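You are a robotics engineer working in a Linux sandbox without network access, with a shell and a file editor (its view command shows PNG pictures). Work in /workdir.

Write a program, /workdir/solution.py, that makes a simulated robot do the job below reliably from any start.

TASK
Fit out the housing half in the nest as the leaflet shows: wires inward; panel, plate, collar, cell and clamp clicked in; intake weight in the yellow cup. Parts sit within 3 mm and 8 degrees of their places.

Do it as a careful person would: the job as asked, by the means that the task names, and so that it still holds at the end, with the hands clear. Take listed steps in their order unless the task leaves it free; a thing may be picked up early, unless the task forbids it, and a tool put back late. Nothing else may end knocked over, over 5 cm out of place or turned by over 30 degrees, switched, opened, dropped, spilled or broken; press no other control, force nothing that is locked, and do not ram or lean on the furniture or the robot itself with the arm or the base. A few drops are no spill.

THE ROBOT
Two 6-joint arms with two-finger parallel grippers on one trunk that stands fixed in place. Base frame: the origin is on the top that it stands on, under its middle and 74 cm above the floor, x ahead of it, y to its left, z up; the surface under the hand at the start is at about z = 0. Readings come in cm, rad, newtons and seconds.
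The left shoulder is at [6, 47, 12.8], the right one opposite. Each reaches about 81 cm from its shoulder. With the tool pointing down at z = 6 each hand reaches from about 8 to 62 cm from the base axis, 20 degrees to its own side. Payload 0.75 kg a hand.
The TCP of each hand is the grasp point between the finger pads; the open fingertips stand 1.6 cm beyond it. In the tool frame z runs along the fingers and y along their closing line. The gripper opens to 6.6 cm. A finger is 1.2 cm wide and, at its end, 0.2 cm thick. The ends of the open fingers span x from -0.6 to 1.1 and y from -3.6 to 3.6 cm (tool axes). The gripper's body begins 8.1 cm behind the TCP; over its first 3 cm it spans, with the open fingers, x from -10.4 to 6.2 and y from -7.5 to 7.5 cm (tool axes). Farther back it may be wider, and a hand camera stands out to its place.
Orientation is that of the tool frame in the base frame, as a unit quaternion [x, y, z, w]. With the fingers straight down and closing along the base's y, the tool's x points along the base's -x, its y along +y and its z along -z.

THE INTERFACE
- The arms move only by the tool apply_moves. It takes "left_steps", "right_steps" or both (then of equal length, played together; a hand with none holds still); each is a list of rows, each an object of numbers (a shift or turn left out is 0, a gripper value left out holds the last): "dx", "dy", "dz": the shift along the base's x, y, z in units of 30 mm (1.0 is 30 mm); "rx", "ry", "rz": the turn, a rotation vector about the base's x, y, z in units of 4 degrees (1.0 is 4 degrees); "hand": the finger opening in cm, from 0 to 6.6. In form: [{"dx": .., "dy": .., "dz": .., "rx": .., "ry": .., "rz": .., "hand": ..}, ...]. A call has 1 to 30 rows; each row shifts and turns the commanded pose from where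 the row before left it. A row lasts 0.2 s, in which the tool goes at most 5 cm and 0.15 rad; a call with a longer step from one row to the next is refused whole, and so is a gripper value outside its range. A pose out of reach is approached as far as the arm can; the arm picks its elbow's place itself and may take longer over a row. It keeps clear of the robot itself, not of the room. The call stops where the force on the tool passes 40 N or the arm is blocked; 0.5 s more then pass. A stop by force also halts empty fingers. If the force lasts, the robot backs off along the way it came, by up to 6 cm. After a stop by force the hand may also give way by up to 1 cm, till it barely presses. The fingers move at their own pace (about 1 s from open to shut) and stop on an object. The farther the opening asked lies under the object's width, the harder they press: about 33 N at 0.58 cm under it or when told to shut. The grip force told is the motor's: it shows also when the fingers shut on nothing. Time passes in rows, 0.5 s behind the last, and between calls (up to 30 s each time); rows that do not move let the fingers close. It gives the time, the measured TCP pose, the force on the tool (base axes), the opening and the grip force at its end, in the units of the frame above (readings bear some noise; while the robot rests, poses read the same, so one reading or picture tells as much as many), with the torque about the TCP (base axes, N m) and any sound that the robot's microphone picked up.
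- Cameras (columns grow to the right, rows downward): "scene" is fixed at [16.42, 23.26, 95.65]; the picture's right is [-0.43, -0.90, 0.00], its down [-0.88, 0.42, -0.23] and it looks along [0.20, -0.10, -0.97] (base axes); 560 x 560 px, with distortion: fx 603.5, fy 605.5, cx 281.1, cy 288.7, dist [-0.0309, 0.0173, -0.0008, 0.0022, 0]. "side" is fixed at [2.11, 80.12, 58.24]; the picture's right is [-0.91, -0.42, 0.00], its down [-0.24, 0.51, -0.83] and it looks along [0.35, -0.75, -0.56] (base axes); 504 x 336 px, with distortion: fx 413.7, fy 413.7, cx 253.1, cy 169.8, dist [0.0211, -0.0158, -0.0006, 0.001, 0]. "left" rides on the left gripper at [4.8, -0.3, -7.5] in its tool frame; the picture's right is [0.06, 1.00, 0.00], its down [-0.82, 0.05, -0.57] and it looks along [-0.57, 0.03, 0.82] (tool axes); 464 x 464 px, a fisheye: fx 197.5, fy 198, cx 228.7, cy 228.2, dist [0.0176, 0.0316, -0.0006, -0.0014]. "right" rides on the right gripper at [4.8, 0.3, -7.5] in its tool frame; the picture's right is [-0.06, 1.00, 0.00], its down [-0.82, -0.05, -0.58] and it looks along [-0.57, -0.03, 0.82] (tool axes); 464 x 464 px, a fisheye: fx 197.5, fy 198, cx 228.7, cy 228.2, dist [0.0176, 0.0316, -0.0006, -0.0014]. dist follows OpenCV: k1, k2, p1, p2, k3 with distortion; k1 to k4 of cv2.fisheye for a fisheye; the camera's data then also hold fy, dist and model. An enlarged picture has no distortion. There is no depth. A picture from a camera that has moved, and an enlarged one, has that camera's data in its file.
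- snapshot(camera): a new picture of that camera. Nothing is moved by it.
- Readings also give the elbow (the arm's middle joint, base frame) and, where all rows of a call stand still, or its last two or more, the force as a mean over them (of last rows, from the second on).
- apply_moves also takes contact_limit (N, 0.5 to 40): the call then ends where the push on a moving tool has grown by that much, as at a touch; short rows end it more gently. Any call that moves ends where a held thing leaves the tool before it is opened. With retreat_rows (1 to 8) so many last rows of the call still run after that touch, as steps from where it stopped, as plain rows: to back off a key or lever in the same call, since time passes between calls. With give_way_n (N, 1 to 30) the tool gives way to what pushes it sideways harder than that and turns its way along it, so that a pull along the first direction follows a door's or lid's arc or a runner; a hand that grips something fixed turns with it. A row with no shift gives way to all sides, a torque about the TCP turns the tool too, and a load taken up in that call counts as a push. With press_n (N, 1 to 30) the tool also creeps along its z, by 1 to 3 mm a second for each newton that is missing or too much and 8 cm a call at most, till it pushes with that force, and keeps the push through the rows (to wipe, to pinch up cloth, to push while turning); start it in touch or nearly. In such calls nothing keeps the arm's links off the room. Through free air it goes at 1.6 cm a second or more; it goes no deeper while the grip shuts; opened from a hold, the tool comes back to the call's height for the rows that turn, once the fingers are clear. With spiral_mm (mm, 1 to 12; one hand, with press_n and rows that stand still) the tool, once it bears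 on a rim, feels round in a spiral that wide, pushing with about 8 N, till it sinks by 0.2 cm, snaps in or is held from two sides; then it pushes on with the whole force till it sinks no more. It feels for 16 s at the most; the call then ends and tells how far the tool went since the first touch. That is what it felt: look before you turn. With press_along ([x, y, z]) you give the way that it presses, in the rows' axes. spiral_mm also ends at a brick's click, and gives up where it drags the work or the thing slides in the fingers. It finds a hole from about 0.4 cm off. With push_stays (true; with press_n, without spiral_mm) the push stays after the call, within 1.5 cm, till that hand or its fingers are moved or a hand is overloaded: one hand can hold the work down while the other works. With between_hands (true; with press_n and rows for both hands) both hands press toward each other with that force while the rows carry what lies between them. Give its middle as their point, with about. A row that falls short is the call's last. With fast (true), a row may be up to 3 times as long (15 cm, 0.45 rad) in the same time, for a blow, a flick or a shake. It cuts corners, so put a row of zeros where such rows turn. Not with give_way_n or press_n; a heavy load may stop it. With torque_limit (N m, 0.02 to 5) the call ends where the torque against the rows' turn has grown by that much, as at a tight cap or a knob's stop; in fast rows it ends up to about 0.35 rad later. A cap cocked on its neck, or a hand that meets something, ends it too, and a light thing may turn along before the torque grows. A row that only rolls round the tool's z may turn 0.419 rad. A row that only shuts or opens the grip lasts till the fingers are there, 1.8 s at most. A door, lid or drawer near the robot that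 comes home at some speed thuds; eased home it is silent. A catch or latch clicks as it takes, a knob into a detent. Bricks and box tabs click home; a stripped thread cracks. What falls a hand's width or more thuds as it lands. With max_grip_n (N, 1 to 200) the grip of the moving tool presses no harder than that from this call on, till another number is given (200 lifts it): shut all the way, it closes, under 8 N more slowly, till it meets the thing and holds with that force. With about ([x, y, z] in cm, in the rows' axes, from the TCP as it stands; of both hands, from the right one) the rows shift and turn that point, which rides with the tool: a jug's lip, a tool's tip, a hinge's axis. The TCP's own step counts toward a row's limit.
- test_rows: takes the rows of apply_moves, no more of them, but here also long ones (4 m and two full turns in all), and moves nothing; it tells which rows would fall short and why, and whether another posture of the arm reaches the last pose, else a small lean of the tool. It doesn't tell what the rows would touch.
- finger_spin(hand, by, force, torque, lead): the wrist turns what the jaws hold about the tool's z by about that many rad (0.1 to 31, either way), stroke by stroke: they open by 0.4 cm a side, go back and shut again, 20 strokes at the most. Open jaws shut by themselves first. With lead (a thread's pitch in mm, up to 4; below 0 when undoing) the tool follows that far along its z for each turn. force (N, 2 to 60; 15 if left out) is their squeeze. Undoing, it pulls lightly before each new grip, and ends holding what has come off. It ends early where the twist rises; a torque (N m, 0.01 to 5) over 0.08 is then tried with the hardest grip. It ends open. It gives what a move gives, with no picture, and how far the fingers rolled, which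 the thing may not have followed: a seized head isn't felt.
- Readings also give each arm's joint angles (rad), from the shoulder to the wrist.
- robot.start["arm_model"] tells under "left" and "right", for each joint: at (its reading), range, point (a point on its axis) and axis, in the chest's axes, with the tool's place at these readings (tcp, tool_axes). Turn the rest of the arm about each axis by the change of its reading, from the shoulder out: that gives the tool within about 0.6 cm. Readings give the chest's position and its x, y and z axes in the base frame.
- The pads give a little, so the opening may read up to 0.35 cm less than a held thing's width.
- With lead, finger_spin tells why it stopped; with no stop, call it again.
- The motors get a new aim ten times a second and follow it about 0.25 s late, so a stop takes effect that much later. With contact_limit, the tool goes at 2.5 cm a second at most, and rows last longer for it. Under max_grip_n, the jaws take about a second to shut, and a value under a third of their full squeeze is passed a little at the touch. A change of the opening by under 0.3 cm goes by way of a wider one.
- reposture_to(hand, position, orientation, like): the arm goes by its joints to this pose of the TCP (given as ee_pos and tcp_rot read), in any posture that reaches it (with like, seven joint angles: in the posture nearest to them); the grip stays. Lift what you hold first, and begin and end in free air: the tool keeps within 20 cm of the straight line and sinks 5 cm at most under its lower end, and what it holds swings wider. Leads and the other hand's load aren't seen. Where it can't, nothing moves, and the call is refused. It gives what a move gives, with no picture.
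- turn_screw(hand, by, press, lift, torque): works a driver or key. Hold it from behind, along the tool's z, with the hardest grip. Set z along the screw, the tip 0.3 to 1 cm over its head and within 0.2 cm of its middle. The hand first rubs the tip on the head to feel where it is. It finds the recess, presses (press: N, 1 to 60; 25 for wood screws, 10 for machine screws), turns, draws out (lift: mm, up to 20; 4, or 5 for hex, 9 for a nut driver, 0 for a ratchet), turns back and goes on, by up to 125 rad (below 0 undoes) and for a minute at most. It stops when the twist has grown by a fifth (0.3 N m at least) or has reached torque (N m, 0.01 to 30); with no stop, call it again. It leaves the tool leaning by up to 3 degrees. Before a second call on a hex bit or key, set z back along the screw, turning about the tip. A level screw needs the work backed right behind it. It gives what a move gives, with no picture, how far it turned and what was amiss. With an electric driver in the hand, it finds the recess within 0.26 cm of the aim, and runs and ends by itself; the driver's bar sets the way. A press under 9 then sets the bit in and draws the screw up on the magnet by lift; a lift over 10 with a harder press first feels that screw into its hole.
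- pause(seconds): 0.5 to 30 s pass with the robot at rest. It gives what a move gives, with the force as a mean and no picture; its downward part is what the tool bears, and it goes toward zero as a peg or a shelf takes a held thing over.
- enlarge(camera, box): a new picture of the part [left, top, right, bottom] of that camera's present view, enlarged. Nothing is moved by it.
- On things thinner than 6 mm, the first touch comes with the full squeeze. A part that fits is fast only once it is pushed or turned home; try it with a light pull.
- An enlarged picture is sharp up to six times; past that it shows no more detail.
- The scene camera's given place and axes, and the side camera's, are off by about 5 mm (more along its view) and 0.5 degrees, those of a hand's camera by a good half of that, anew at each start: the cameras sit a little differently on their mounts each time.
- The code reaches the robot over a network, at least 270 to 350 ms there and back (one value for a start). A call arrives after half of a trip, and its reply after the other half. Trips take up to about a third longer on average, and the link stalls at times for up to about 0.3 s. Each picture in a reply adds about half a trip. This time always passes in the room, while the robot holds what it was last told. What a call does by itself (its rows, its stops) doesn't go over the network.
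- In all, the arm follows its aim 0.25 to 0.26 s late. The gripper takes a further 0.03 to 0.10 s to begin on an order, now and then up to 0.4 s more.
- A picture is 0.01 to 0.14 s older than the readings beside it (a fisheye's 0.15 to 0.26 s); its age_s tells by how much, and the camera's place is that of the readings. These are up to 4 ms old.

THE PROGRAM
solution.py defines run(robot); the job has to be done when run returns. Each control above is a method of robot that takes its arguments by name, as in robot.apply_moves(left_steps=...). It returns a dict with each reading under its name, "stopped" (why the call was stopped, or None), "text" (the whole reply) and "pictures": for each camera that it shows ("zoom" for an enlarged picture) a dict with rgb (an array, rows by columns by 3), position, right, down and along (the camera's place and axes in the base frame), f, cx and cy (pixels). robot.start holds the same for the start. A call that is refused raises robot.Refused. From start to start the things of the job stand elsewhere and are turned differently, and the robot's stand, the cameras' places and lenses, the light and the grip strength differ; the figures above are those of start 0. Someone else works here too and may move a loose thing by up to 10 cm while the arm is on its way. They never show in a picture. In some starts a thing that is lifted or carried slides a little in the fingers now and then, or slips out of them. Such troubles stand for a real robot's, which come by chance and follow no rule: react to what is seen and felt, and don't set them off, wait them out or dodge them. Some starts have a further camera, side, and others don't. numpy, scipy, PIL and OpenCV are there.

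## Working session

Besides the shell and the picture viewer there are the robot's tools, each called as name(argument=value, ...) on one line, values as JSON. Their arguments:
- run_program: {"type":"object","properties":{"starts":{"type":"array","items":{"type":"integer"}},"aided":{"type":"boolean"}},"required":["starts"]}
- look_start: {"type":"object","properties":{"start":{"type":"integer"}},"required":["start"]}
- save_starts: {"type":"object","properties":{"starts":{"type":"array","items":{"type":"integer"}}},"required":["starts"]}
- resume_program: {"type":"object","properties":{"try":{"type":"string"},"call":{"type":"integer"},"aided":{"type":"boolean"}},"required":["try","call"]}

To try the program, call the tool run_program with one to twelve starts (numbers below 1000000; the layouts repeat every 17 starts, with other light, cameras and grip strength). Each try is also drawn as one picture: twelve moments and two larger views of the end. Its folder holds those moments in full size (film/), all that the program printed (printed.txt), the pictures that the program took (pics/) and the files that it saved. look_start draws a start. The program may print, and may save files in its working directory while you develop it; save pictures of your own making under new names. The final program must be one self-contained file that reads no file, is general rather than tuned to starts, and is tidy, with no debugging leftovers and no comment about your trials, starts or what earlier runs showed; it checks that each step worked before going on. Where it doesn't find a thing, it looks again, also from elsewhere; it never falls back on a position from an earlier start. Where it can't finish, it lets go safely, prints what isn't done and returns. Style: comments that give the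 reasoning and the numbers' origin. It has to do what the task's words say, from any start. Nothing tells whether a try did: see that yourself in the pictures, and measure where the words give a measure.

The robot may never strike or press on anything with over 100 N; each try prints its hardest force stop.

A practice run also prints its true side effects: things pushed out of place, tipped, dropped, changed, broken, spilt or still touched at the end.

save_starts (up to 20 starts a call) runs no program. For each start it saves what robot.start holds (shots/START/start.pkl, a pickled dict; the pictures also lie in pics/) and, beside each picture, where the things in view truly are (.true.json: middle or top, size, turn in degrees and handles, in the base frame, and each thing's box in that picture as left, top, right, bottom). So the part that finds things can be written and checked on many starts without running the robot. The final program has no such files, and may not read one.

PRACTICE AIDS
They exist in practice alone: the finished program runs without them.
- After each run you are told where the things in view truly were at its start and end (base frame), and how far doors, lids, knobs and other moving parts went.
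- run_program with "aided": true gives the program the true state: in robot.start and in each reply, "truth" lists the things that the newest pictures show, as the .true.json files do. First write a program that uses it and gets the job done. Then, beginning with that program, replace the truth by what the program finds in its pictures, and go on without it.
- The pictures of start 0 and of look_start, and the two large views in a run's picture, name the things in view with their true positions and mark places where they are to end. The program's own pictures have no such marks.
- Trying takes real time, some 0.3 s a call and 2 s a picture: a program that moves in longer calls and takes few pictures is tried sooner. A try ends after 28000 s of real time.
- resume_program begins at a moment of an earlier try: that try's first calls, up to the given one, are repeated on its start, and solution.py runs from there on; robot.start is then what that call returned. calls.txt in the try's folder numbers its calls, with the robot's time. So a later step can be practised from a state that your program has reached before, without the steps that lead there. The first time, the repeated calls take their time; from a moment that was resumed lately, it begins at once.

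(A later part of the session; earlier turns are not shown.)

```bash
cd /workdir && cat src/d_arm.py src/e_look.py
```

```text
# ---------------------------------------------------------------- moving
class Trouble(Exception):
    """A step did not work out."""


JOINTS = [0, 1, 3, 4, 5, 6]  # the readings list seven angles; the third is a dummy
# Half the dead band that friction gives each joint (rad), from slow sweeps to and fro. A wobble of
# this size that dies away leaves every joint in the middle of its band, where it no longer creeps.
PLAY = np.array([4, 16, -18, 6, 9, 4]) * 1e-3
# How stiff each joint is (N m / rad), from the lag of the joints against the force while pressing.
STIFFNESS = np.array([150, 265, 230, 20, 37, 10])


class Arm:
    """One arm. Its readings are some degrees off, so it keeps an estimate of that error (an offset for
    each joint and one for the tool) that every look improves; all poses here are in the nest's frame."""

    def __init__(self, robot, side):
        self.robot, self.side = robot, side
        self.model = robot.start['arm_model'][side]
        self.chest_axes = np.transpose(robot.start['chest axes'])
        self.note(robot.start)
        self.aim, self.sag = self.read.copy(), np.zeros(6)
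        self.told_mount = inv(self.read) @ View(robot.start['pictures'][side]).told
        self.mount = self.told_mount
        self.base = np.eye(4)
        self.error = np.zeros(12)
        self.doubt = np.diag(np.r_[np.radians([1, 1.5, 1.5, 3, 3, 3]), .6, .6, .6, np.radians([1, 1, 1])] ** 2)
        self.held = None     # the name of the thing in the hand
        self.in_hand = None  # and its pose in the tool's frame

    def note(self, reply):
        own = {key[len(self.side) + 1:]: value for key, value in reply.items() if key.startswith(self.side)}
        self.read = frame(Rotation.from_quat(own['tcp_rot']).as_matrix(), own['ee_pos'])
        self.angles = np.array(own['joint angles'])[JOINTS]
        self.gap, self.force = own['finger_gap'], np.array(own['ft_force'])

    def chain(self, angles):
        """The tool's pose (up to a fixed shift) and its Jacobian at these joint angles."""
        pose, axes = frame(self.chest_axes), []
        for joint, angle in zip(JOINTS, angles):
            axis, point = unit(self.model['axis'][joint]), np.array(self.model['point'][joint])
            axes.append((pose[:3, :3] @ axis, put(pose, point)))
            pose = pose @ shift(*point) @ twist(np.r_[0, 0, 0, axis * (angle - self.model['at'][joint])]) @ shift(*-point)
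        tool = pose @ frame(np.transpose(self.model['tool_axes']), self.model['tcp'])
        return tool, np.array([np.r_[np.cross(axis, tool[:3, 3] - point), axis] for axis, point in axes]).T

    def effect(self, angles):
        """How the twelve errors move the tool."""
        return np.hstack([self.chain(angles)[1], np.eye(6)])

    @property
    def pose(self):
        return self.base @ stepped(self.read, self.effect(self.angles) @ self.error)

    def finger_poses(self, tool):
        return dict(finger=tool @ shift(y=self.gap / 2), thumb=tool @ shift(y=-self.gap / 2))

    def hiders(self):
        parts = dict(self.finger_poses(self.pose), palm=self.pose)
        return [(MODELS[name], pose) for name, pose in parts.items()]

    def aim_for(self, pose):
        """The command that brings the tool truly to this pose, and the arm's Jacobian there."""
        angles, offset = self.angles, step_between(self.chain(self.angles)[0], self.read)
        for _ in range(40):
            reading = stepped(inv(self.base) @ pose, -self.effect(angles) @ self.error)
            tool, jacobian = self.chain(angles)
            step = np.linalg.solve(jacobian, step_between(stepped(tool, offset), reading))
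            angles = angles + step / max(1, np.abs(step).max() / .2)
            if np.abs(step).max() < 1e-4:
                break
        return stepped(reading, self.sag), jacobian

    def learn(self, pose, spread):
        """A Kalman step: the tool was seen at this pose, with this covariance (base axes, prior included)."""
        effect = self.effect(self.angles)
        prior = effect @ self.doubt @ effect.T
        gain = self.doubt @ effect.T @ np.linalg.inv(prior)
        self.doubt = self.doubt - gain @ (prior - spread) @ gain.T
        for _ in range(2):
            self.error = self.error + gain @ step_between(inv(self.base) @ self.pose, inv(self.base) @ pose)

    def rows(self, aims, gap):
        steps = [step_between(a, b) for a, b in zip([self.aim] + aims, aims)]
        rows = [dict(zip(('dx', 'dy', 'dz', 'rx', 'ry', 'rz'), [*step[:3] / 3, *np.degrees(step[3:]) / 4])) for step in steps]
        if gap is not None:
            rows[0]['hand'] = float(np.clip(gap, 0, 6.6))
        return rows

    def move(self, *goals, **options):
        move({self: goals}, **options)

    def press(self, goal, newtons, rows=10):
        """Push straight down toward a pose with about this force. The soft arm would skid outward under it,
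        so the command leads by as much as the joints will give. Tells whether something snapped."""
        aim, jacobian = self.aim_for(goal)
        step = step_between(self.aim, stepped(aim, jacobian @ (jacobian[2] * -newtons / 100 / STIFFNESS)))
        aims = [stepped(self.aim, step * (row + 1) / rows + jacobian @ PLAY * .6 * (-1) ** (row // 2)) for row in range(rows)]
        ease = [stepped(self.aim, step), stepped(self.aim, step), stepped(aim, step_between(aim, stepped(self.aim, step)) / 2), aim]
        return 'snap' in drive({self: aims + ease})['text']

    def fingers(self, gap, **options):
        drive({self: [self.aim] * 2}, gap, **options)

    def picture(self, box=None):
        """A view of the hand's camera; it also tells where the tool was read at that moment."""
        view = take(self.robot, self.side, box)
        self.read = view.told @ inv(self.told_mount)
        view.pose = self.pose @ self.mount
        return view


def drive(routes, gap=None, **options):
    """Command one arm or both through their poses, one a row."""
    lead = next(iter(routes))
    for first in range(0, len(routes[lead]), 30):
        steps = {arm.side + '_steps': arm.rows(aims[first:first + 30], gap) for arm, aims in routes.items()}
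        reply = lead.robot.apply_moves(**steps, **options)
        cut_short = reply['stopped'] or 'out of reach' in reply['text'] and 'a pose is out of reach'
        for arm, aims in routes.items():
            before = arm.read
            arm.note(reply)
            arm.aim = stepped(arm.read, arm.sag) if cut_short else aims[:first + 30][-1]
            # The error drifts as the arm moves: about 1 mm and 0.2 degrees in 3 cm.
            cm, degrees = apart(before, arm.read)
            arm.doubt[6:, 6:] += spread_of(np.sqrt(.003 + .004 * cm + .001 * degrees), np.sqrt(.03 + .01 * cm + .004 * degrees))
        if cut_short:
            raise Trouble(cut_short)
    return reply


def move(goals, speed=10, wobble=0., **options):
    """Bring each arm straight from goal to goal at `speed` cm/s; with `wobble`, shake the friction out at the end."""
    routes = {arm: [arm.aim] for arm in goals}
    for leg in zip(*goals.values()):
        aimed = {arm: arm.aim_for(goal) for arm, goal in zip(goals, leg)}
        steps = {arm: step_between(routes[arm][-1], aim) for arm, (aim, _) in aimed.items()}
        # A row may turn 0.15 rad; at the top speed of 15 cm/s, counting 22 cm for a radian keeps it under that.
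        rows = int(max(max(np.linalg.norm(step[:3]), 22 * np.linalg.norm(step[3:])) for step in steps.values()) / (.2 * speed)) + 1
        for arm, step in steps.items():
            routes[arm] += [stepped(routes[arm][-1], step * (row + 1) / rows) for row in range(rows)]
    if wobble:
        for arm, (aim, jacobian) in aimed.items():
            routes[arm] += [stepped(aim, jacobian @ PLAY * wobble * size) for size in np.repeat(np.linspace(1, 0, 9) * (-1) ** np.arange(9), 2)]
    drive({arm: aims[1:] for arm, aims in routes.items()}, **options)
    if wobble:
        for arm in goals:
            arm.sag = step_between(arm.read, arm.aim)


def settle(goals, within=.07):
    """Let each arm come to rest at its pose in free air. Each try corrects for the sag that the last one showed."""
    for wobble in (1.3, 1.1, 1, 1):
        if goals:
            move({arm: [goal] for arm, goal in goals.items()}, wobble=wobble)
            goals = {arm: goal for arm, goal in goals.items() if (np.array(apart(arm.pose, goal)) > [within, 8 * within]).any()}


def take(robot, camera, box=None):
    if box is None:
        return View(robot.snapshot(camera=camera)['pictures'][camera])
    return View(robot.enlarge(camera=camera, box=box)['pictures']['zoom'])


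def box_round(view, point, radius):
    """The square of a view that shows this much (cm) round a point; past six times, enlarging adds nothing."""
    size = np.array(view.rgb.shape[1::-1])
    half = int(np.clip(radius * view.scale(point), size.min() / 12, size.min() / 3))
    middle = np.clip(view.project(point), half, size - half).astype(int)
    return [int(v) for v in (*middle - half, *middle + half)]


# The middle of the fingertips' ends in the tool's frame.
TIP = shift(.3, 0, 1.6)


def hand(x, y, z, yaw=0, lean=0):
    """The tool's pose with the fingertips at this point, pointing down. With no yaw they close along y and the
    camera is on the -x side; `lean` tips them toward the camera, which then looks more steeply down."""
    return shift(x, y, z) @ turn('z', yaw) @ turn('y', lean) @ DOWN @ inv(TIP)


# ---------------------------------------------------------------- looking
BENCH = (-30, 25, -35, 50)


def levelled(pose, height):
    return shift(*pose[:2, 3], height) @ turn('z', heading(pose))


class Bench:
    """What is known of the things, and the ways to find out more."""

    def __init__(self, robot):
        self.robot = robot
        self.left, self.right = self.arms = Arm(robot, 'left'), Arm(robot, 'right')
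        self.poses = {}      # where each resting thing was last seen
        self.heights = {}    # of those that are known to lie level
        self.inside = set()  # the parts that are fast in the housing
        self.last = {}       # where things were before they went out of sight

    def find_nest(self):
        view = take(self.robot, 'scene')
        spot = spots(view, *SHAPES['nest'], 1, (5, 60, -45, 60), .5, range(0, 180, 5), 1)[0] @ shift(z=-BOARD)
        ways = spot, spot @ shift(*2 * np.mean(BOARD_RIM, 0)) @ turn('z', 180)
        seen, share = max((fit_one([view], 'nest', pose, [], spread_of([1, 1, .7], [.5, .5, 3]), (1.2, .6, .3, .2))
                           for pose in ways), key=lambda result: result[1])
        if share < .6:
            raise Trouble('the nest is not in sight')
        # What tilts the nest or lifts it off the table is the camera's own error.
        self.scene_pose = inv(seen) @ view.told
        ray = unit(seen[:3, 3] - view.told[:3, 3])
        place = seen[:3, 3] + ray * (-TABLE - seen[2, 3]) / ray[2]
        self.left.base = self.right.base = inv(shift(*place) @ turn('z', heading(seen)))
        self.poses = dict(nest=np.eye(4), **CRADLES)
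        self.heights = {name: pose[2, 3] for name, pose in CRADLES.items()}

    def scene(self, point=None, radius=0):
        """The scene camera's view; with a point, the part round it, enlarged."""
        if point is None:
            self.wide = view = take(self.robot, 'scene')
        else:
            view = take(self.robot, 'scene', box_round(self.wide, point, radius))
        view.pose = self.scene_pose
        return view

    def find_housing(self):
        view = self.scene()
        pose = spots(view, *SHAPES['housing'], -1.5, BENCH, .4, range(0, 360, 5), 1)[0] @ shift(z=.5)
        self.poses['housing'], share = fit_one([view], 'housing', pose, [], spread_of([1, 1, .4], [1, 2, 3]), (.6, .3, .2))
        if share < .45:
            del self.poses['housing']
            raise Trouble('the housing is not in sight')

    def find_clamp(self):
        """Black on dark green is faint from afar, so the likeliest spots are each enlarged."""
        for spot in spots(self.scene(), *SHAPES['clamp'], TABLE + 2.5, BENCH, .2, range(-90, 90, 10), 8):
            view = self.scene(spot[:3, 3], 4)
            pose, share = fit_one([view], 'clamp', levelled(spot, TABLE + .9), [], spread_of([.4, .4, .03], [.3, .3, 8]), (.5, .3, .15, .1))
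            if share > .7:
                self.poses['clamp'], self.heights['clamp'] = pose, TABLE + .9
                return
        raise Trouble('the clamp is not in sight')

    def find(self, name):
        if name == 'housing':
            return self.find_housing()
        if name == 'clamp':
            return self.find_clamp()
        self.scene()
        self.scene(self.last[name][:3, 3], 8)
        self.poses[name] = CRADLES[name]

    def resting(self):
        """The poses of all that rests, with the parts that are fast in the housing."""
        inside = self.inside if 'housing' in self.poses else ()
        return {**self.poses, **{name: self.poses['housing'] @ PLACES[name] for name in inside}}

    def look(self, arm, focus=None):
        """Take pictures from the hand, and learn from them where the hand and the housing are. The thing in
        `focus` is enlarged and measured too. Returns the share of each thing's edges that agree."""
        doubt, views = arm.doubt.copy(), [arm.picture()]
        shares = self.locate(arm, views, 'housing' if arm.held == 'housing' else None)
        if focus and focus != 'housing':
            pose = arm.pose @ arm.in_hand if focus == arm.held else self.poses[focus]
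            views.append(arm.picture(box_round(views[0], pose[:3, 3], 4)))
            arm.doubt = doubt
            shares = self.locate(arm, views, focus)
        return shares

    def freedom(self, arm, name, pose):
        """How a thing may have moved since it was last seen, and the moves to try if it has gone farther."""
        if name == arm.held:
            # Between flat pads a thing can only slide along them and turn about their closing line.
            return (Freedom([name], arm.pose @ TIP, spread_of([.2, .04, .15], [1, 3, 1.5])),
                    lattice([.9, 0, .9, 0, .42, 0], [.15, 1, .3, 1, .07, 1]))
        # The housing is light and has play in the nest, so it may always have slid a little.
        cm, degrees, names = (.15, 1, [name, *self.inside]) if name == 'housing' else (.25, 4, [name])
        spread = spread_of([cm, cm, .03], [.3, .3, degrees]) if name in self.heights else spread_of(.3, 2 * degrees)
        return Freedom(names, pose, spread), lattice([1.5, 1.5, 0, 0, 0, .07 * degrees], [.15, .15, 1, 1, 1, .018 * degrees])

    def locate(self, arm, views, focus):
        tool, resting = arm.pose, self.resting()
        carried = {other.held: other.pose @ other.in_hand for other in self.arms if other.held}
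        poses = {**resting, **{name: pose for name, pose in carried.items() if name == focus}}
        hiders = self.left.hiders() + self.right.hiders() + [(MODELS[name], carried[name]) for name in set(carried) - {focus}]
        for view in views:
            view.pose = tool @ arm.mount
        loose = {name: self.freedom(arm, name, poses[name]) for name in ('housing', focus) if name in poses}
        effect = arm.effect(arm.angles)
        prior = effect @ arm.doubt @ effect.T
        # An error of the hand shows as a move of all that rests, the other way.
        pivot = frame(arm.base[:3, :3], tool[:3, 3])
        freedoms = [freedom for freedom, _ in loose.values()] + [Freedom(list(resting), pivot, prior)]
        moves = np.zeros((len(freedoms), 6))
        if len(views) > 1:
            match = fit(views, poses, hiders, freedoms, (.4, .25, .12, .07))
        else:
            # Any such error looks much like a turn of the camera, so only turns are tried: by all edges,
            # then by each thing's alone, in case another has moved.
            span, eye = np.clip(3 * np.sqrt(np.trace(prior[3:, 3:]) / 3) + .02, .05, .16), views[0].pose
            turns = lattice([0, 0, 0, span, span, .6 * span], [1, 1, 1, .016, .016, .03])
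            matches = []
            for guides in (resting, *({name: pose} for name, pose in self.poses.items())):
                turned, _ = search(views[0], guides, hiders, eye, turns, .35)
                moves[-1] = untwist(inv(pivot) @ eye @ twist(turned) @ inv(eye) @ pivot)
                matches.append(fit(views, poses, hiders, freedoms, (.7, .45, .3, .15, .1), moves))
                if matches[-1].shares['nest'] > .65:
                    break
            match = max(matches, key=lambda match: match.counts.total())
        for index, (name, (freedom, farther)) in enumerate(loose.items()):
            if match.shares[name] < .6 and name == (focus or 'housing'):
                moved = match.poses[name] @ inv(poses[name]) @ freedom.pivot
                far, _ = search(views[-1], {name: match.poses[name]}, hiders, moved, farther, .2)
                moves = match.moves.copy()
                moves[index] = untwist(twist(moves[index]) @ twist(far))
                wider = [*freedoms[:index], freedom._replace(spread=freedom.spread + np.diag(moves[index] ** 2)), *freedoms[index + 1:]]
                match = max(match, fit(views, poses, hiders, wider, (.3, .2, .12, .07), moves), key=lambda match: match.counts.total())
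        back = inv(match.poses['nest'])
        arm.learn(back @ tool, match.spreads[-1])
        for name in loose:
            if name == arm.held:
                arm.in_hand = inv(tool) @ match.poses[name]
            else:
                pose = back @ match.poses[name]
                self.poses[name] = levelled(pose, self.heights[name]) if name in self.heights else pose
        return match.shares

    def calibrate(self, arm):
        """The camera sits some 3 mm off its told place. The black fingers over the brown board show by how much."""
        for gap in (6.6, 3):
            arm.fingers(gap)
            view = arm.picture()
            view.pose = arm.mount
            view = arm.picture(box_round(view, TIP[:3, 3], 4.8))
            view.pose = pivot = arm.mount
            fingers = arm.finger_poses(np.eye(4))
            start, _ = search(view, fingers, [], pivot, lattice([.8, .8, .9, 0, 0, 0], [.1, .1, .3, 1, 1, 1]), .12)
            match = fit([view], fingers, [], [Freedom(fingers, pivot, spread_of(.5, .05))], (.25, .12, .06, .04), [start])
            if min(match.shares.values()) > .6:
                arm.mount = pivot @ inv(twist(match.moves[0]))
                return
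        raise Trouble('the fingers are not in sight')
```

```bash
cd /workdir && cat src/a_geom.py src/b_vision.py
```

```text
from collections import Counter, namedtuple

import cv2
import numpy as np
from scipy.linalg import block_diag
from scipy.ndimage import gaussian_filter1d
from scipy.spatial import ConvexHull
from scipy.spatial.transform import Rotation


def unit(v):
    v = np.asarray(v, float)
    return v / (np.linalg.norm(v, axis=-1, keepdims=True) + 1e-12)


def frame(rotation=np.eye(3), place=(0, 0, 0)):
    pose = np.eye(4)
    pose[:3, :3], pose[:3, 3] = rotation, place
    return pose


def shift(x=0, y=0, z=0):
    return frame(place=(x, y, z))


def turn(axis, degrees):
    return frame(Rotation.from_euler(axis, degrees, degrees=True).as_matrix())


def inv(pose):
    return frame(pose[:3, :3].T, -pose[:3, :3].T @ pose[:3, 3])


def put(pose, points):
    return np.asarray(points, float) @ pose[:3, :3].T + pose[:3, 3]


def twist(v):
    return frame(Rotation.from_rotvec(v[3:]).as_matrix(), v[:3])


def untwist(pose):
    return np.r_[pose[:3, 3], Rotation.from_matrix(pose[:3, :3]).as_rotvec()]


def step_between(a, b):
    """Shift and turn (about a's own origin, in the outer axes) that bring pose a to pose b."""
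    return np.r_[b[:3, 3] - a[:3, 3], Rotation.from_matrix(b[:3, :3] @ a[:3, :3].T).as_rotvec()]


def stepped(pose, step):
    return frame(Rotation.from_rotvec(step[3:]).as_matrix() @ pose[:3, :3], pose[:3, 3] + step[:3])


def apart(a, b):
    """Distance (cm) and angle (degrees) between two poses."""
    step = step_between(a, b)
    return np.linalg.norm(step[:3]), np.degrees(np.linalg.norm(step[3:]))


def heading(pose):
    return np.degrees(np.arctan2(pose[1, 0], pose[0, 0]))


DOWN = turn('y', 180)


# ---------------------------------------------------------------- seeing
# A thing is found by laying the edges of its model over the pictures. Each edge names the mix of
# red, green and blue that is greater on its inner side than on its outer side.
# White is the least of the three; black must also stand out from the dark green mat.
TINTS = dict(blue=(-1, 0, 1), brown=(1, -.5, -.5), yellow=(0, 1, -1), purple=(0, -1, 1), dark=(-.5, -.5, 0),
             black=(.75, -2.25, .75))
Edges = namedtuple('Edges', 'points normals tints names')
# The things named may move together, by a twist in the frame `pivot` that has the covariance `spread`.
Freedom = namedtuple('Freedom', 'names pivot spread')
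Match = namedtuple('Match', 'poses shares counts moves spreads')


class View:
    """A picture with its lens and the pose of its camera."""

    def __init__(self, picture):
        self.rgb = picture['rgb']
        self.focal = np.array([picture['f'], picture.get('fy', picture['f'])])
        self.centre = np.array([picture['cx'], picture['cy']])
        self.dist = picture.get('dist')
        self.fisheye = picture.get('model') == 'fisheye'
        u, _, v = np.linalg.svd(np.column_stack([picture[k] for k in ('right', 'down', 'along')]))
        self.told = self.pose = frame(u @ v, picture['position'])
        self.channels = {}

    def channel(self, tint):
        if tint not in self.channels:
            rgb = self.rgb.astype(np.float32)
            self.channels[tint] = rgb.min(2) if tint == 'white' else rgb @ np.float32(TINTS[tint])
        return self.channels[tint]

    def project(self, points):
        seen, k = put(inv(self.pose), points), self.dist
        if self.fisheye:
            radius = np.hypot(seen[..., 0], seen[..., 1]) + 1e-9
            angle = np.arctan2(radius, seen[..., 2])
            flat = seen[..., :2] * (angle * np.polyval([*k[3::-1], 1], angle ** 2) / radius)[..., None]
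        else:
            flat = seen[..., :2] / np.maximum(seen[..., 2:], 1e-2)
            if k is not None:
                x, y = flat[..., 0], flat[..., 1]
                r2 = x * x + y * y
                gain = np.polyval([k[4], k[1], k[0], 1], r2)
                flat = np.stack([x * gain + 2 * k[2] * x * y + k[3] * (r2 + 2 * x * x),
                                 y * gain + 2 * k[3] * x * y + k[2] * (r2 + 2 * y * y)], -1)
        return flat * self.focal + self.centre

    def shows(self, pixels):
        inside = ((pixels > 4) & (pixels < np.array(self.rgb.shape[1::-1]) - 5)).all(-1)
        # A fisheye's picture is a disc that just fits the frame.
        return inside & (not self.fisheye or np.linalg.norm(pixels - self.centre, axis=-1) < .475 * len(self.rgb))

    def scale(self, points):
        """Pixels for a centimetre at these points."""
        return self.focal[0] / np.median(np.linalg.norm(np.atleast_2d(points) - self.pose[:3, 3], axis=1))


def sample(image, pixels):
    pixels = pixels.astype(np.float32)
    return cv2.remap(image, pixels[..., 0], pixels[..., 1], cv2.INTER_LINEAR, borderMode=cv2.BORDER_REPLICATE)


def along_path(path, spacing, least):
    """Evenly spread points on a path, and its direction at each."""
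    legs = np.diff(path, axis=0)
    run = np.r_[0, np.cumsum(np.linalg.norm(legs, axis=1))]
    count = max(int(run[-1] / spacing), least)
    at = (np.arange(count) + .5) * run[-1] / count
    leg = np.searchsorted(run, at) - 1
    ahead = unit(legs[leg])
    return path[leg] + ahead * (at - run[leg])[:, None], ahead


class Body:
    """A convex piece. With a tint, its outline is an edge where `keep` says so. It hides what is behind it
    (if it is hollow, only the edges of the nest)."""

    def __init__(self, corners, tint=None, keep=None, hollow=False):
        self.corners, self.tint, self.keep, self.hollow = np.asarray(corners, float), tint, keep, hollow
        self.planes = np.unique(ConvexHull(self.corners).equations.round(5), axis=0)
        self.middle = self.corners.mean(0)

    def edge(self, eye, spacing):
        rays = self.corners - eye
        ahead = unit(self.middle - eye)
        across = np.linalg.svd(ahead[None])[2][1:]
        flat = rays @ across.T / np.maximum(rays @ ahead, 1e-2)[:, None]
        rim = cv2.convexHull(np.float32(1000 * flat), returnPoints=False)[:, 0]
        points, tangent = along_path(self.corners[np.r_[rim, rim[0]]], spacing, 8)
        outward = unit(np.cross(tangent, points - eye))
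        outward *= np.sign(((points - self.middle) * outward).sum(1))[:, None]
        return points, tangent, outward, self.keep(points) if self.keep else np.ones(len(points), bool)

    def crossed(self, points, eye, margin, first):
        """Which lines of sight pass through the body, from `first` cm in front of their point on."""
        height = points @ self.planes[:, :3].T + self.planes[:, 3] - margin
        slope = unit(eye - points) @ self.planes[:, :3].T + 1e-9
        meet = -height / slope
        enter = np.where(slope < 0, meet, first).max(1)
        leave = np.where(slope > 0, meet, np.inf).min(1)
        return (enter < leave) & (enter < np.linalg.norm(eye - points, axis=1))


class Line:
    """The edge of a flat top that faces `up`, with the drop on its right. It counts only where it
    faces away from the eye: on the near side, top and flank have the same colour."""

    def __init__(self, corners, tint, up=(0, 0, 1)):
        self.corners, self.tint, self.up = np.asarray(corners, float), tint, up

    def edge(self, eye, spacing):
        points, tangent = along_path(self.corners, spacing, 2)
        side, sight = unit(np.cross(tangent, self.up)), unit(points - eye)
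        outward = unit(np.cross(tangent, sight))
        outward *= np.sign(((side + self.up) * outward).sum(1))[:, None]
        return points, tangent, outward, ((side * sight).sum(1) > -.03) & (sight @ self.up < 0)


class Ring:
    """The edge of a band round the y axis of a cylinder; the band ends toward +y or -y, as `way` says."""

    def __init__(self, corners, tint, way):
        self.corners, self.tint, self.way = np.vstack([corners, corners[:1]]), tint, way

    def edge(self, eye, spacing):
        points, tangent = along_path(self.corners, spacing, 8)
        facing = (unit(points * [1, 0, 1]) * unit(eye - points)).sum(1)
        return points, tangent, np.tile([0., self.way, 0], (len(points), 1)), facing > .3


def edges_of(view, poses, hiders, spacing):
    """The edges that a view should show of the things at these poses, about `spacing` pixels apart.
    `hiders` lists further (model, pose) that only stand in the way."""
    eye, found = view.pose[:3, 3], []
    for name, pose in poses.items():
        local_eye = put(inv(pose), eye)
        for piece in MODELS[name]:
            if piece.tint:
                distance = np.linalg.norm(piece.corners - local_eye, axis=1).mean()
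                points, tangent, outward, keep = piece.edge(local_eye, spacing * distance / view.focal[0])
                found.append((put(pose, points[keep]), tangent[keep] @ pose[:3, :3].T, outward[keep] @ pose[:3, :3].T,
                              *(np.full(keep.sum(), label) for label in (piece.tint, name, id(piece)))))
    found = [np.concatenate(column) for column in zip(*found)]
    # An edge seen nearly end-on has no clear direction in the picture.
    keep = view.shows(view.project(found[0])) & (np.abs((unit(found[0] - eye) * found[1]).sum(1)) < .97)
    points, tangent, outward, tints, names, owner = (column[keep] for column in found)
    pixels, keep = view.project(points), np.ones(len(points), bool)
    normals = unit((view.project(points + .01 * tangent) - pixels)[:, ::-1] * [1, -1])
    normals *= np.sign((normals * (view.project(points + .01 * outward) - pixels)).sum(1))[:, None]
    for name, model, pose in [(n, MODELS[n], p) for n, p in poses.items()] + [('', *hider) for hider in hiders]:
        local, local_eye, own = put(inv(pose), points), put(inv(pose), eye), names == name
        for body in model:
            if isinstance(body, Body):
                # Pieces of one colour melt into one outline, whichever is in front.
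                melts = own & (tints == body.tint)
                for which, margin, first in ((melts, -.01, -9), (own & ~melts, -.01, .1), (~own, .08, .3)):
                    which = which & keep & (names == 'nest' if body.hollow else owner != id(body))
                    if which.any():
                        keep[which] = ~body.crossed(local[which], local_eye, margin, first)
    return Edges(points[keep], normals[keep], tints[keep], names[keep])


def nearest_steps(view, edges, reach):
    """For each edge point, the best step in its tint within `reach` pixels across it, and a weight."""
    blur = max(1, reach / 6)
    across = np.arange(-reach - 3 * blur, reach + 3 * blur + .01, .5)
    pixels, normals = view.project(edges.points), edges.normals
    profile = np.zeros((len(pixels), len(across)), np.float32)
    for tint in set(edges.tints):
        own = edges.tints == tint
        line = pixels[own, None] + across[:, None] * normals[own, None]
        for aside in (-1.2, 0, 1.2):
            profile[own] += sample(view.channel(tint), line + aside * normals[own, None, ::-1] * [1, -1]) / 3
    fall = -2 * gaussian_filter1d(profile, 2 * blur, axis=1, order=1)
    before, here, after = fall[:, :-2], fall[:, 1:-1], fall[:, 2:]
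    peaks = (here > before) & (here >= after) & (np.abs(across[1:-1]) <= reach)
    score = np.where(peaks, here * np.exp(-.5 * (across[1:-1] / reach) ** 2), 0)
    best = np.arange(len(pixels)), score.argmax(1)
    curve = np.minimum(before[best] - 2 * here[best] + after[best], -1e-6)
    offset = across[1:-1][best[1]] + .5 * np.clip(.5 * (before[best] - after[best]) / curve, -1, 1)
    # The grain makes falls of up to about 2 grey levels a pixel.
    weight = np.clip((np.where(score[best] > 0, here[best], 0) * blur - 2) / 5, 0, 1)
    return pixels + normals * offset[:, None], weight


def search(view, poses, hiders, pivot, moves, grain):
    """The best of many moves (twists in the frame `pivot`, about `grain` cm apart) of these things, and its score."""
    width = max(1, grain * view.scale([pose[:3, 3] for pose in poses.values()]))
    edges = edges_of(view, poses, hiders, 1.5 * width)
    if len(edges.points) < 5:
        return np.zeros(6), 0
    turns = Rotation.from_rotvec(moves[:, 3:]).as_matrix()
    score, stride = np.zeros(len(moves)), len(edges.points) // 300 + 1
    for tint in set(edges.tints[::stride]):
        own = np.flatnonzero(edges.tints[::stride] == tint) * stride
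        image = cv2.GaussianBlur(view.channel(tint), (0, 0), .5 * width)
        local = put(inv(pivot), edges.points[own])
        pixels = view.project(put(pivot, local @ turns.transpose(0, 2, 1) + moves[:, None, :3]))
        aside = .8 * width * edges.normals[own]
        # Clipped, so that many fair edges count for more than a few glaring ones.
        score += np.clip(sample(image, pixels - aside) - sample(image, pixels + aside), -25, 25).sum(1)
    return moves[score.argmax()], score.max() * stride / len(edges.points)


def lattice(spans, steps):
    """All twists within +-spans, at these steps."""
    axes = [np.arange(-round(span / step), round(span / step) + 1) * step for span, step in zip(spans, steps)]
    return np.stack(np.meshgrid(*axes), -1).reshape(-1, 6)


def fit(views, poses, hiders, freedoms, reaches, moves=None):
    """Move the things, as their freedoms allow, till their edges lie on those of the views. `reaches` are the
    ever shorter distances (cm) at which edges are sought. A thing's share is that of its edges that agree."""
    def placed(moves):
        now = dict(poses)
        for (names, pivot, _), move in zip(freedoms, moves):
            now.update({name: pivot @ twist(move) @ inv(pivot) @ now[name] for name in names})
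        return now

    moves = np.zeros((len(freedoms), 6)) if moves is None else np.array(moves)
    stiffness = block_diag(*(np.linalg.inv(freedom.spread) for freedom in freedoms))
    for reach in reaches:
        then, marks = placed(moves), []
        for view in views:
            edges = edges_of(view, then, hiders, 4)
            if len(edges.points):
                scale = view.scale(edges.points)
                pixels = np.clip(reach * scale, 2, 30)
                marks.append((view, edges, scale, pixels, *nearest_steps(view, edges, pixels)))
        for _ in range(3):
            now, information, pull = placed(moves), stiffness.copy(), stiffness @ moves.ravel()
            agreeing, expected = Counter(), Counter()
            for view, edges, scale, pixels, hits, weight in marks:
                points = edges.points.copy()
                for name in poses:
                    points[edges.names == name] = put(now[name] @ inv(then[name]), points[edges.names == name])
                miss, *nudged = (((view.project(points + d) - hits) * edges.normals).sum(1) for d in 1e-3 * np.eye(4, 3, -1))
                rise = (np.transpose(nudged) - miss[:, None]) / 1e-3
                slope = np.hstack([part @ pivot[:3, :3] * np.isin(edges.names, list(names))[:, None]
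                                   for names, pivot, _ in freedoms for part in (rise, np.cross(points - pivot[:3, 3], rise))])
                # Edges are good to half a pixel, models to 0.2 mm; neighbours on an edge err together.
                noise = max(np.hypot(.5, .02 * scale), pixels / 3)
                trust = .3 * weight / (1 + (miss / noise) ** 2) ** 2 / noise ** 2
                information += slope.T * trust @ slope
                pull += slope.T @ (trust * miss)
                agreeing.update(edges.names[(weight > .2) & (np.abs(miss) < np.hypot(1, .05 * scale))])
                expected.update(edges.names)
            moves = moves - np.linalg.solve(information, pull).reshape(-1, 6)
    spread = np.linalg.inv(information)
    return Match(placed(moves), {name: agreeing[name] / max(expected[name], 1) for name in poses}, agreeing, moves,
                 [spread[i:i + 6, i:i + 6] for i in range(0, len(spread), 6)])


def fit_one(views, name, pose, hiders, spread, reaches):
    """One thing's pose and share; the spread is in its own frame."""
    match = fit(views, {name: pose}, hiders, [Freedom([name], pose, spread)], reaches)
    return match.poses[name], match.shares[name]


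def spread_of(cm, degrees):
    return np.diag(np.r_[np.broadcast_to(cm, 3), np.radians(np.broadcast_to(degrees, 3))] ** 2)


def spots(view, tint, shape, height, area, cell, turns, most):
    """The likeliest level poses, best first, of a flat shape that stands out in a tint at this height.
    `shape` lists polygons, each with 1 (solid) or 0 (a hole); `area` is (x0, x1, y0, y1)."""
    xs, ys = np.arange(area[0], area[1], cell), np.arange(area[2], area[3], cell)
    plan = np.stack(np.broadcast_arrays(xs[None], ys[:, None], height), -1)
    pixels = view.project(plan)
    blurred = cv2.GaussianBlur(view.channel(tint), (0, 0), .4 * cell * view.scale(plan[len(ys) // 2, len(xs) // 2]))
    image = sample(blurred, pixels)
    half = int(max(np.linalg.norm(polygon, axis=1).max() for polygon, _ in shape) / cell) + 5
    best, best_turn = np.full(image.shape, -np.inf), np.zeros(image.shape)
    for degrees in turns:
        mask = np.zeros((2 * half + 1,) * 2, np.uint8)
        for polygon, solid in shape:
            cv2.fillPoly(mask, [np.int32(16 * (np.array(polygon) @ turn('z', degrees)[:2, :2].T / cell + half))], solid, shift=4)
        band = cv2.dilate(mask, np.ones((7, 7), np.uint8)) - mask
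        inner, outer = (cv2.filter2D(image, -1, np.float32(part / part.sum())) for part in (mask, band))
        # Contrast over the unevenness within and around: a stray bright thing then scores low.
        uneven = sum(cv2.filter2D(image ** 2, -1, np.float32(part / part.sum())) for part in (mask, band)) - inner ** 2 - outer ** 2
        score = (inner - outer) / np.sqrt(np.maximum(uneven, 0) + 25)
        best_turn[score > best], best = degrees, np.maximum(score, best)
    best[~view.shows(pixels)] = -np.inf
    found = []
    for _ in range(most):
        row, column = np.unravel_index(best.argmax(), best.shape)
        found.append(shift(xs[column], ys[row], height) @ turn('z', best_turn[row, column]))
        best[np.hypot(xs - xs[column], (ys - ys[row])[:, None]) < .5 * half * cell] = -np.inf
    return found
```

```bash
cd /workdir && cat src/c_models.py; cat dev/tail.py; cat tmp/main.py; cat L R build.py
```

```text
# ---------------------------------------------------------------- the things
# All sizes are in cm, measured in close-up pictures. The nest's frame has its origin on the axis of
# the seated housing's barrel, at the height of its rim; y runs along the barrel toward the panel's
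# slot and x away from the handle. Each part's own frame is turned like the nest's once it is seated.
TABLE, BOARD = -3, -2


def box(x0, x1, y0, y1, z0, z1):
    return np.array([[x, y, z] for x in (x0, x1) for y in (y0, y1) for z in (z0, z1)], float)


def rings(axis, *levels, middle=(0, 0, 0), count=24):
    """Circles round an axis, one for each (place on the axis, radius)."""
    angle = np.arange(count) * 2 * np.pi / count
    circles = [np.column_stack([np.full(count, at), r * np.cos(angle), r * np.sin(angle)]) for at, r in levels]
    return np.roll(np.vstack(circles), axis, 1) + middle


def oval(y, wide, high, angles=np.arange(48) * 7.5):
    """The barrel's cross-section, a superellipse of power 2.5."""
    c, s = np.cos(np.radians(angles)), np.sin(np.radians(angles))
    r = (np.abs(c) ** 2.5 + np.abs(s) ** 2.5) ** -.4
    return np.column_stack([wide * r * c, np.full(len(r), y), high * r * s])


def rounded(corners, radii):
    """A polygon with its corners rounded."""
    corners, path = np.array(corners, float), []
    for i, (corner, radius) in enumerate(zip(corners, radii)):
        a, b = unit(corners[i - 1] - corner), unit(corners[(i + 1) % len(corners)] - corner)
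        half = np.arccos(a @ b) / 2
        centre = corner + unit(a + b) * radius / np.sin(half)
        first, last = (corner + way * radius / np.tan(half) - centre for way in (a, b))
        path += [centre + radius * unit((1 - t) * first + t * last) for t in np.linspace(0, 1, 8 if radius else 1)]
    return path


def wall(path, top=0., thick=.19):
    """Both edges of a thin wall's top."""
    line = np.column_stack([path, np.full(len(path), top)])
    legs = unit(np.diff(line, axis=0))
    aside = np.cross(unit(np.vstack([legs[:1], legs[1:] + legs[:-1], legs[-1:]])), [0, 0, thick / 2])
    return [Line(line + aside, 'white'), Line((line - aside)[::-1], 'white')]


def nest_model():
    # The blue stops are chamfered toward the housing: each has a foot and a narrower top.
    stops = [((3.2, 4.2, 4, 7), (.3, 0, 0, 0)), ((3.2, 4.2, -8, -5), (.3, 0, 0, 0)),
             ((-1.18, 1.18, 10.1, 11.16), (0, 0, .3, 0)), ((-1.18, 1.18, -11.16, -10.11), (0, 0, 0, -.3)),
             ((-4.18, -3.19, -3.58, -1.24), (0, -.3, 0, 0)), ((-16.08, -15.06, 4, 8), (0, -.3, 0, 0))]
    model = [Body(np.vstack([box(*foot, BOARD, -1.07), box(*np.add(foot, chamfer), -1, -.54)]), 'blue')
             for foot, chamfer in stops]
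    model += [Body(box(*pad, BOARD, -1.48), 'blue') for pad in ((-5.96, -4.61, 6.44, 8.75), (-14.65, -13.71, 2.62, 8.77))]
    model += [Body(box(*side, BOARD, -1.16), 'yellow', lambda p: p[:, 1] < -12.6)
              for side in ((-7.61, -7.24, -15.76, -12.4), (-4.73, -4.36, -15.76, -12.4), (-7.61, -4.36, -15.76, -15.39))]
    model += [Body(box(-7.55, -4.42, -15.7, -12.3, BOARD, -1.7), 'yellow', lambda p: p[:, 1] > 0)]
    model += [Body(rings(2, (BOARD, .36), (-1.72, .36), middle=(x, y, 0), count=12), 'white')
              for x in (-15.2, 3.31, 18.23) for y in (-15.81, 11.2)]
    tray = [Line([[x, y, BOARD] for x in xs], 'black') for xs, y in (((4.5, 19), -16.76), ((19, 4.5), 12.17))]
    return model + tray + [Line([[x, y, BOARD] for x, y in BOARD_RIM + BOARD_RIM[:1]], 'brown')]


def housing_model():
    model = [Line([[3.276, -1.2, 0], [3.276, 7.96, 0]], 'white')]
    for x, y0, y1 in ((3.01, -10, -1.4), (3.01, 8.16, 9.6), (-3.01, -10, -7.3), (-3.01, -4.3, .1)):
        model += wall([[x, y0], [x, y1]])
    for x in (-2.92, 2.92):                                                             # the rim's four ends
        model += [Line([[x + .17, 10.28, 0], [x - .17, 10.28, 0]], 'white'), Line([[x - .17, -10, 0], [x + .17, -10, 0]], 'white')]
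    model += wall(HANDLE) + wall(HANDLE_HOLE + HANDLE_HOLE[:1])
    for side in (-1, 1):
        model += wall([[side * 1.43, -2.17], [side * 1.43, 4.52]], -.29, .12)           # the pump's box
        model += wall([[-3.4, -5.72 + side * 1.31], [-1.85, -5.72 + side * 1.31]], 0, .1)  # the collar's seat
    model += wall([[-12.68, 6.1], [-12.68, 9.1]], -.4, .1) + wall([[-7.1, 5.9], [-7.1, 8.8]], -.4, .1)
    model += wall([[-12.6, 7.14], [-7.2, 7.14]], -.625, .1)                             # the cell's pocket
    for y in (-9.929, -9.124, 9.024, 9.9):                                              # the ribs of both slots
        arc = oval(y, 2.8, 1.52, np.arange(202, 340, 7.5))
        model += [Line(arc - [0, .06, 0], 'white'), Line((arc + [0, .06, 0])[::-1], 'white')]
    holes = ((2.396, 8.625), (-2.39, 8.625), (2.242, -.32), (2.288, -8.5), (-2.297, -8.5), (-3.79, 7.177),
             (-3.596, 1.187), (-14.08, 8.273), (-13.782, 2.178))
    model += [Body(rings(2, (-.2, .097), (-.19, .097), middle=(x, y, 0), count=10), 'dark') for x, y in holes]
    shell = (np.vstack([oval(y, 3.1, 2, np.arange(180, 361, 15)) for y in (-10, 9.9)]),
             box(-15, -3, 5.8, 9.5, -1.6, 0), box(-13, -3, .4, 2.2, -1.2, 0), box(-15, -13.3, 2, 6, -1.4, 0))
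    return model + [Body(corners, hollow=True) for corners in shell]


def finger_model(side):
    """A finger of the shut gripper in the tool's frame: its wedge, and the linkage behind it, which only hides."""
    wedge = ((1.6, (.1, 1.1), (.01, .16)), (-3, (-.61, 2.04), (.01, 2.09)))
    linkage = ((-3, (-1, 2.1), (.1, 2.2)), (-3.5, (-1, 2.1), (0, 3.1)), (-8, (-1, 2.2), (0, 3)))
    return [Body([[x, side * y, z] for z, xs, ys in levels for x in xs for y in ys], tint, lambda p: p[:, 2] > -.8)
            for levels, tint in ((wedge, 'dark'), (linkage, None))]


BOARD_RIM = [(4.24, -16.76), (4.24, 12.17), (-16.12, 12.17), (-16.12, -16.76)]
HANDLE = rounded([[-3.2, 8.82], [-14.894, 9.583], [-14.894, 1.06], [-3.2, .322]], [0, .41, 2.72, 0])
HANDLE_HOLE = rounded([[-4.209, 1.799], [-4.209, 5.658], [-13.562, 6.064], [-13.562, 2.203]], [1.23, 1.45, 1.14, 2.08])
MODELS = dict(
    nest=nest_model(),
    housing=housing_model(),
    finger=finger_model(1),
    thumb=finger_model(-1),
    palm=[Body(box(-10.4, 2, -7.5, 7.5, -11, -7.4))],
    cell=[Body(rings(0, (-2.52, .62), (-2.42, .715), (2.42, .715), (2.52, .62)), 'purple')],
    # The motor's steel mirrors what is round it, so only the white head and its black seal have sure edges.
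    pump=[Body(rings(1, (-1.83, 1), (-1.6, 1.23), (4.1, 1.23)), 'white', lambda p: p[:, 1] < 1),
          Ring(rings(1, (-1.03, 1.25)), 'dark', -1), Ring(rings(1, (-.86, 1.25)), 'dark', 1)],
    collar=[Body(rings(0, (-.85, 1.226), (.61, 1.226)), 'white'), Body(rings(0, (.61, 1.358), (.86, 1.358)), 'white')],
    clamp=[Body(np.vstack([box(-1.8, 1.8, -.8, .8, -.9, 1.45), box(-1.65, 1.65, -.8, .8, 1, 1.6)]), 'black',
                lambda p: p[:, 2] > -.85)],
    weight=[Body(rings(1, *[(.72 * np.sin(a), .72 * np.cos(a)) for a in np.linspace(-1.4, 1.4, 9)], count=16), 'white'),
            Body(rings(1, (.5, .33), (1.45, .3), count=12), 'white', lambda p: p[:, 1] < 1.4)],
    panel=[Body(np.vstack([oval(y, 2.82, 1.71) for y in (-.285, .285)]), 'white', lambda p: p[:, 2] > -1)],
    plate=[Body(np.vstack([oval(y, 2.82, 1.71) for y in (-.233, .233)]), 'white', lambda p: p[:, 2] > -1)])
# The tray is screwed on beside the nest; its cradles hold the wired parts like this.
CRADLES = dict(cell=shift(6.21, 3.79, -.51) @ turn('z', -90), pump=shift(11.2), collar=shift(8.76, -5.8),
               weight=shift(5.19, -14.125, -1.255), panel=shift(11.24, 9.455, -.03), plate=shift(11.2, -9.49))
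# The places that the leaflet shows, in the housing's frame (the weight's is in the nest's).
PLACES = dict(housing=shift(), cell=shift(-9.9, 8.2, -.5), pump=shift(), collar=shift(-2.44, -5.76), clamp=shift(0, 1.3),
              weight=shift(-6, -14.1, -1.27), panel=shift(0, 9.46), plate=shift(0, -9.52))
# Outlines from above, to spot things in a wide picture.
def rectangle(x0, x1, y0, y1):
    return [(x0, y0), (x1, y0), (x1, y1), (x0, y1)]


SHAPES = dict(nest=('brown', [(BOARD_RIM, 1)]),
              housing=('white', [(rectangle(-3.1, 3.1, -10, 9.9), 1), (HANDLE, 1), (HANDLE_HOLE, 0)]),
              clamp=('black', [(rectangle(-1.8, 1.8, -.8, .8), 1)]))
# ---- dev harness: records replies, logs fits
import pickle, copy, time, sys, os
np.set_printoptions(precision=2,suppress=True,linewidth=200)
def show(T): return np.r_[T[:3,3],Rotation.from_matrix(T[:3,:3]).as_euler('xyz',degrees=True)].round(2)
LOG=[]; FITS=[]; N=[0]
def say(*a):
    LOG.append(f'{N[0]:3d} '+' '.join(str(x) for x in a))
def strip(r):
    r=dict(r); r['pictures']={k:{kk:vv for kk,vv in p.items() if kk!='rgb'} for k,p in (r.get('pictures') or {}).items()}; return r
class Rec:
    def __init__(s,robot): s.r=robot; s.start=robot.start; s.Refused=robot.Refused; s.calls=[('start',{},strip(robot.start))]
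    def __getattr__(s,name):
        def call(**kw):
            N[0]+=1
            try: r=getattr(s.r,name)(**kw)
            except s.Refused as e: say('REFUSED',e); s.calls.append((name,kw,str(e))); raise
            s.calls.append((name,kw,strip(r)))
            if name not in('snapshot','enlarge'):
                extra=[l for l in r['text'].split('\n') if l.strip() and not l.startswith(('t:','left_','right_','chest','left joints allow','right joints allow'))]
                if extra or r['stopped']: say('TEXT',r['stopped'],' | '.join(extra)[:300])
            return r
        return call
_fit=fit
def fit(views,poses,hiders,freedoms,reaches,moves=None):
    m=_fit(views,poses,hiders,freedoms,reaches,moves)
    FITS.append((N[0],','.join(list(f.names)[0] for f in freedoms),[copy.copy(v) for v in views],dict(m.poses),list(hiders)))
    back=inv(m.poses['nest']) if len(poses)>1 and 'nest' in poses else np.eye(4); out=[]
    for f,v in zip(freedoms,m.moves):
        n=list(f.names)[0]
        out.append(f"{n} {m.shares[n]:.2f}/{m.counts[n]} "+str(np.r_[v[:3],np.degrees(v[3:])].round(2) if n in('nest','finger') else show(back@m.poses[n])))
    say('fit',len(FITS)-1,f'v{len(views)}',' | '.join(out))
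    return m
_settle=settle
def settle(goals,*a,**k):
    n=N[0]; _settle(goals,*a,**k); say('settle',N[0]-n,*[step_between(g,s.pose)[:3] for s,g in goals.items()])
_fingers=Arm.fingers
def fingers(s,gap,**k):
    _fingers(s,gap,**k); say('fingers',s.side,round(gap,2),'->',s.gap,'tip',show(s.pose@TIP@DOWN))
Arm.fingers=fingers
_run=run
_print=print
def print(*a): say('PRINT',*a); 'REPLAY' in globals() or _print(*a)
def run(robot):
    rec=Rec(robot) if 'REPLAY' not in globals() else robot
    try: main(rec)
    except Exception:
        import traceback; say(traceback.format_exc()); _print(traceback.format_exc()[-300:])
    finally:
        if 'REPLAY' not in globals():
            pickle.dump(rec.calls,open('calls.pkl','wb')); open('log.txt','w').write('\n'.join(LOG)+'\n')

def peek(j,*points,r=5):
    for p in points: j.scene(np.array(p,float),r)

_press=Arm.press
def press(s,goal,newtons,*a,**k):
    r=_press(s,goal,newtons,*a,**k); say('press',newtons,r,'off',step_between(goal,s.pose)[:3],'F',s.force); return r
Arm.press=press
def watch(j,P=None,r=7):
    if P is None:
        j.right.move(hand(-2,-32,22,yaw=85,lean=-20),hand(0,-21,12,yaw=85,lean=-25),speed=15,wobble=1); j.rv=j.right.picture(); j.rv.pose=j.right.pose@j.right.mount; return
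    j.right.picture(box_round(j.rv,np.array(P,float),r))

JOBS=[]
_init=Job.__init__
def init(s,r): _init(s,r); JOBS.append(s)
Job.__init__=init
def main(robot):
    try: _run(robot)
    finally:
        j=JOBS[-1]
        for a in j.arms:
            if a.held: a.fingers(a.gap+.8)
        for a in j.arms[::-1]: j.park(a)
        j.scene(); peek(j,(-2,-9,0),(0,5,0),(-9,7,0),r=8)
#!/bin/bash
# L [from_call] [run]: log of the last run
d=${2:-$(ls -d /workdir/runs/* | tail -1)}; awk -v n=${1:-0} '$1>=n || $1!~/^[0-9]+$/' $d/log.txt | sed 's/  */ /g; s/\[ /[/g; s/ \]/]/g' | sed "s/\.\([] ]\)/\1/g; s/-0\([] ]\)/0\1/g" | cut -c1-230
#!/bin/bash
python3 /workdir/dev/replay.py "$@"
import sys,glob
src=''.join(open(f).read() for f in sorted(glob.glob('/workdir/src/*.py')))
open('/workdir/dev/lib.py','w').write(src)
if len(sys.argv)>1: open('/workdir/solution.py','w').write(src+''.join('\n\n'+open(f).read() for f in sys.argv[1:] if f!='final'))
```

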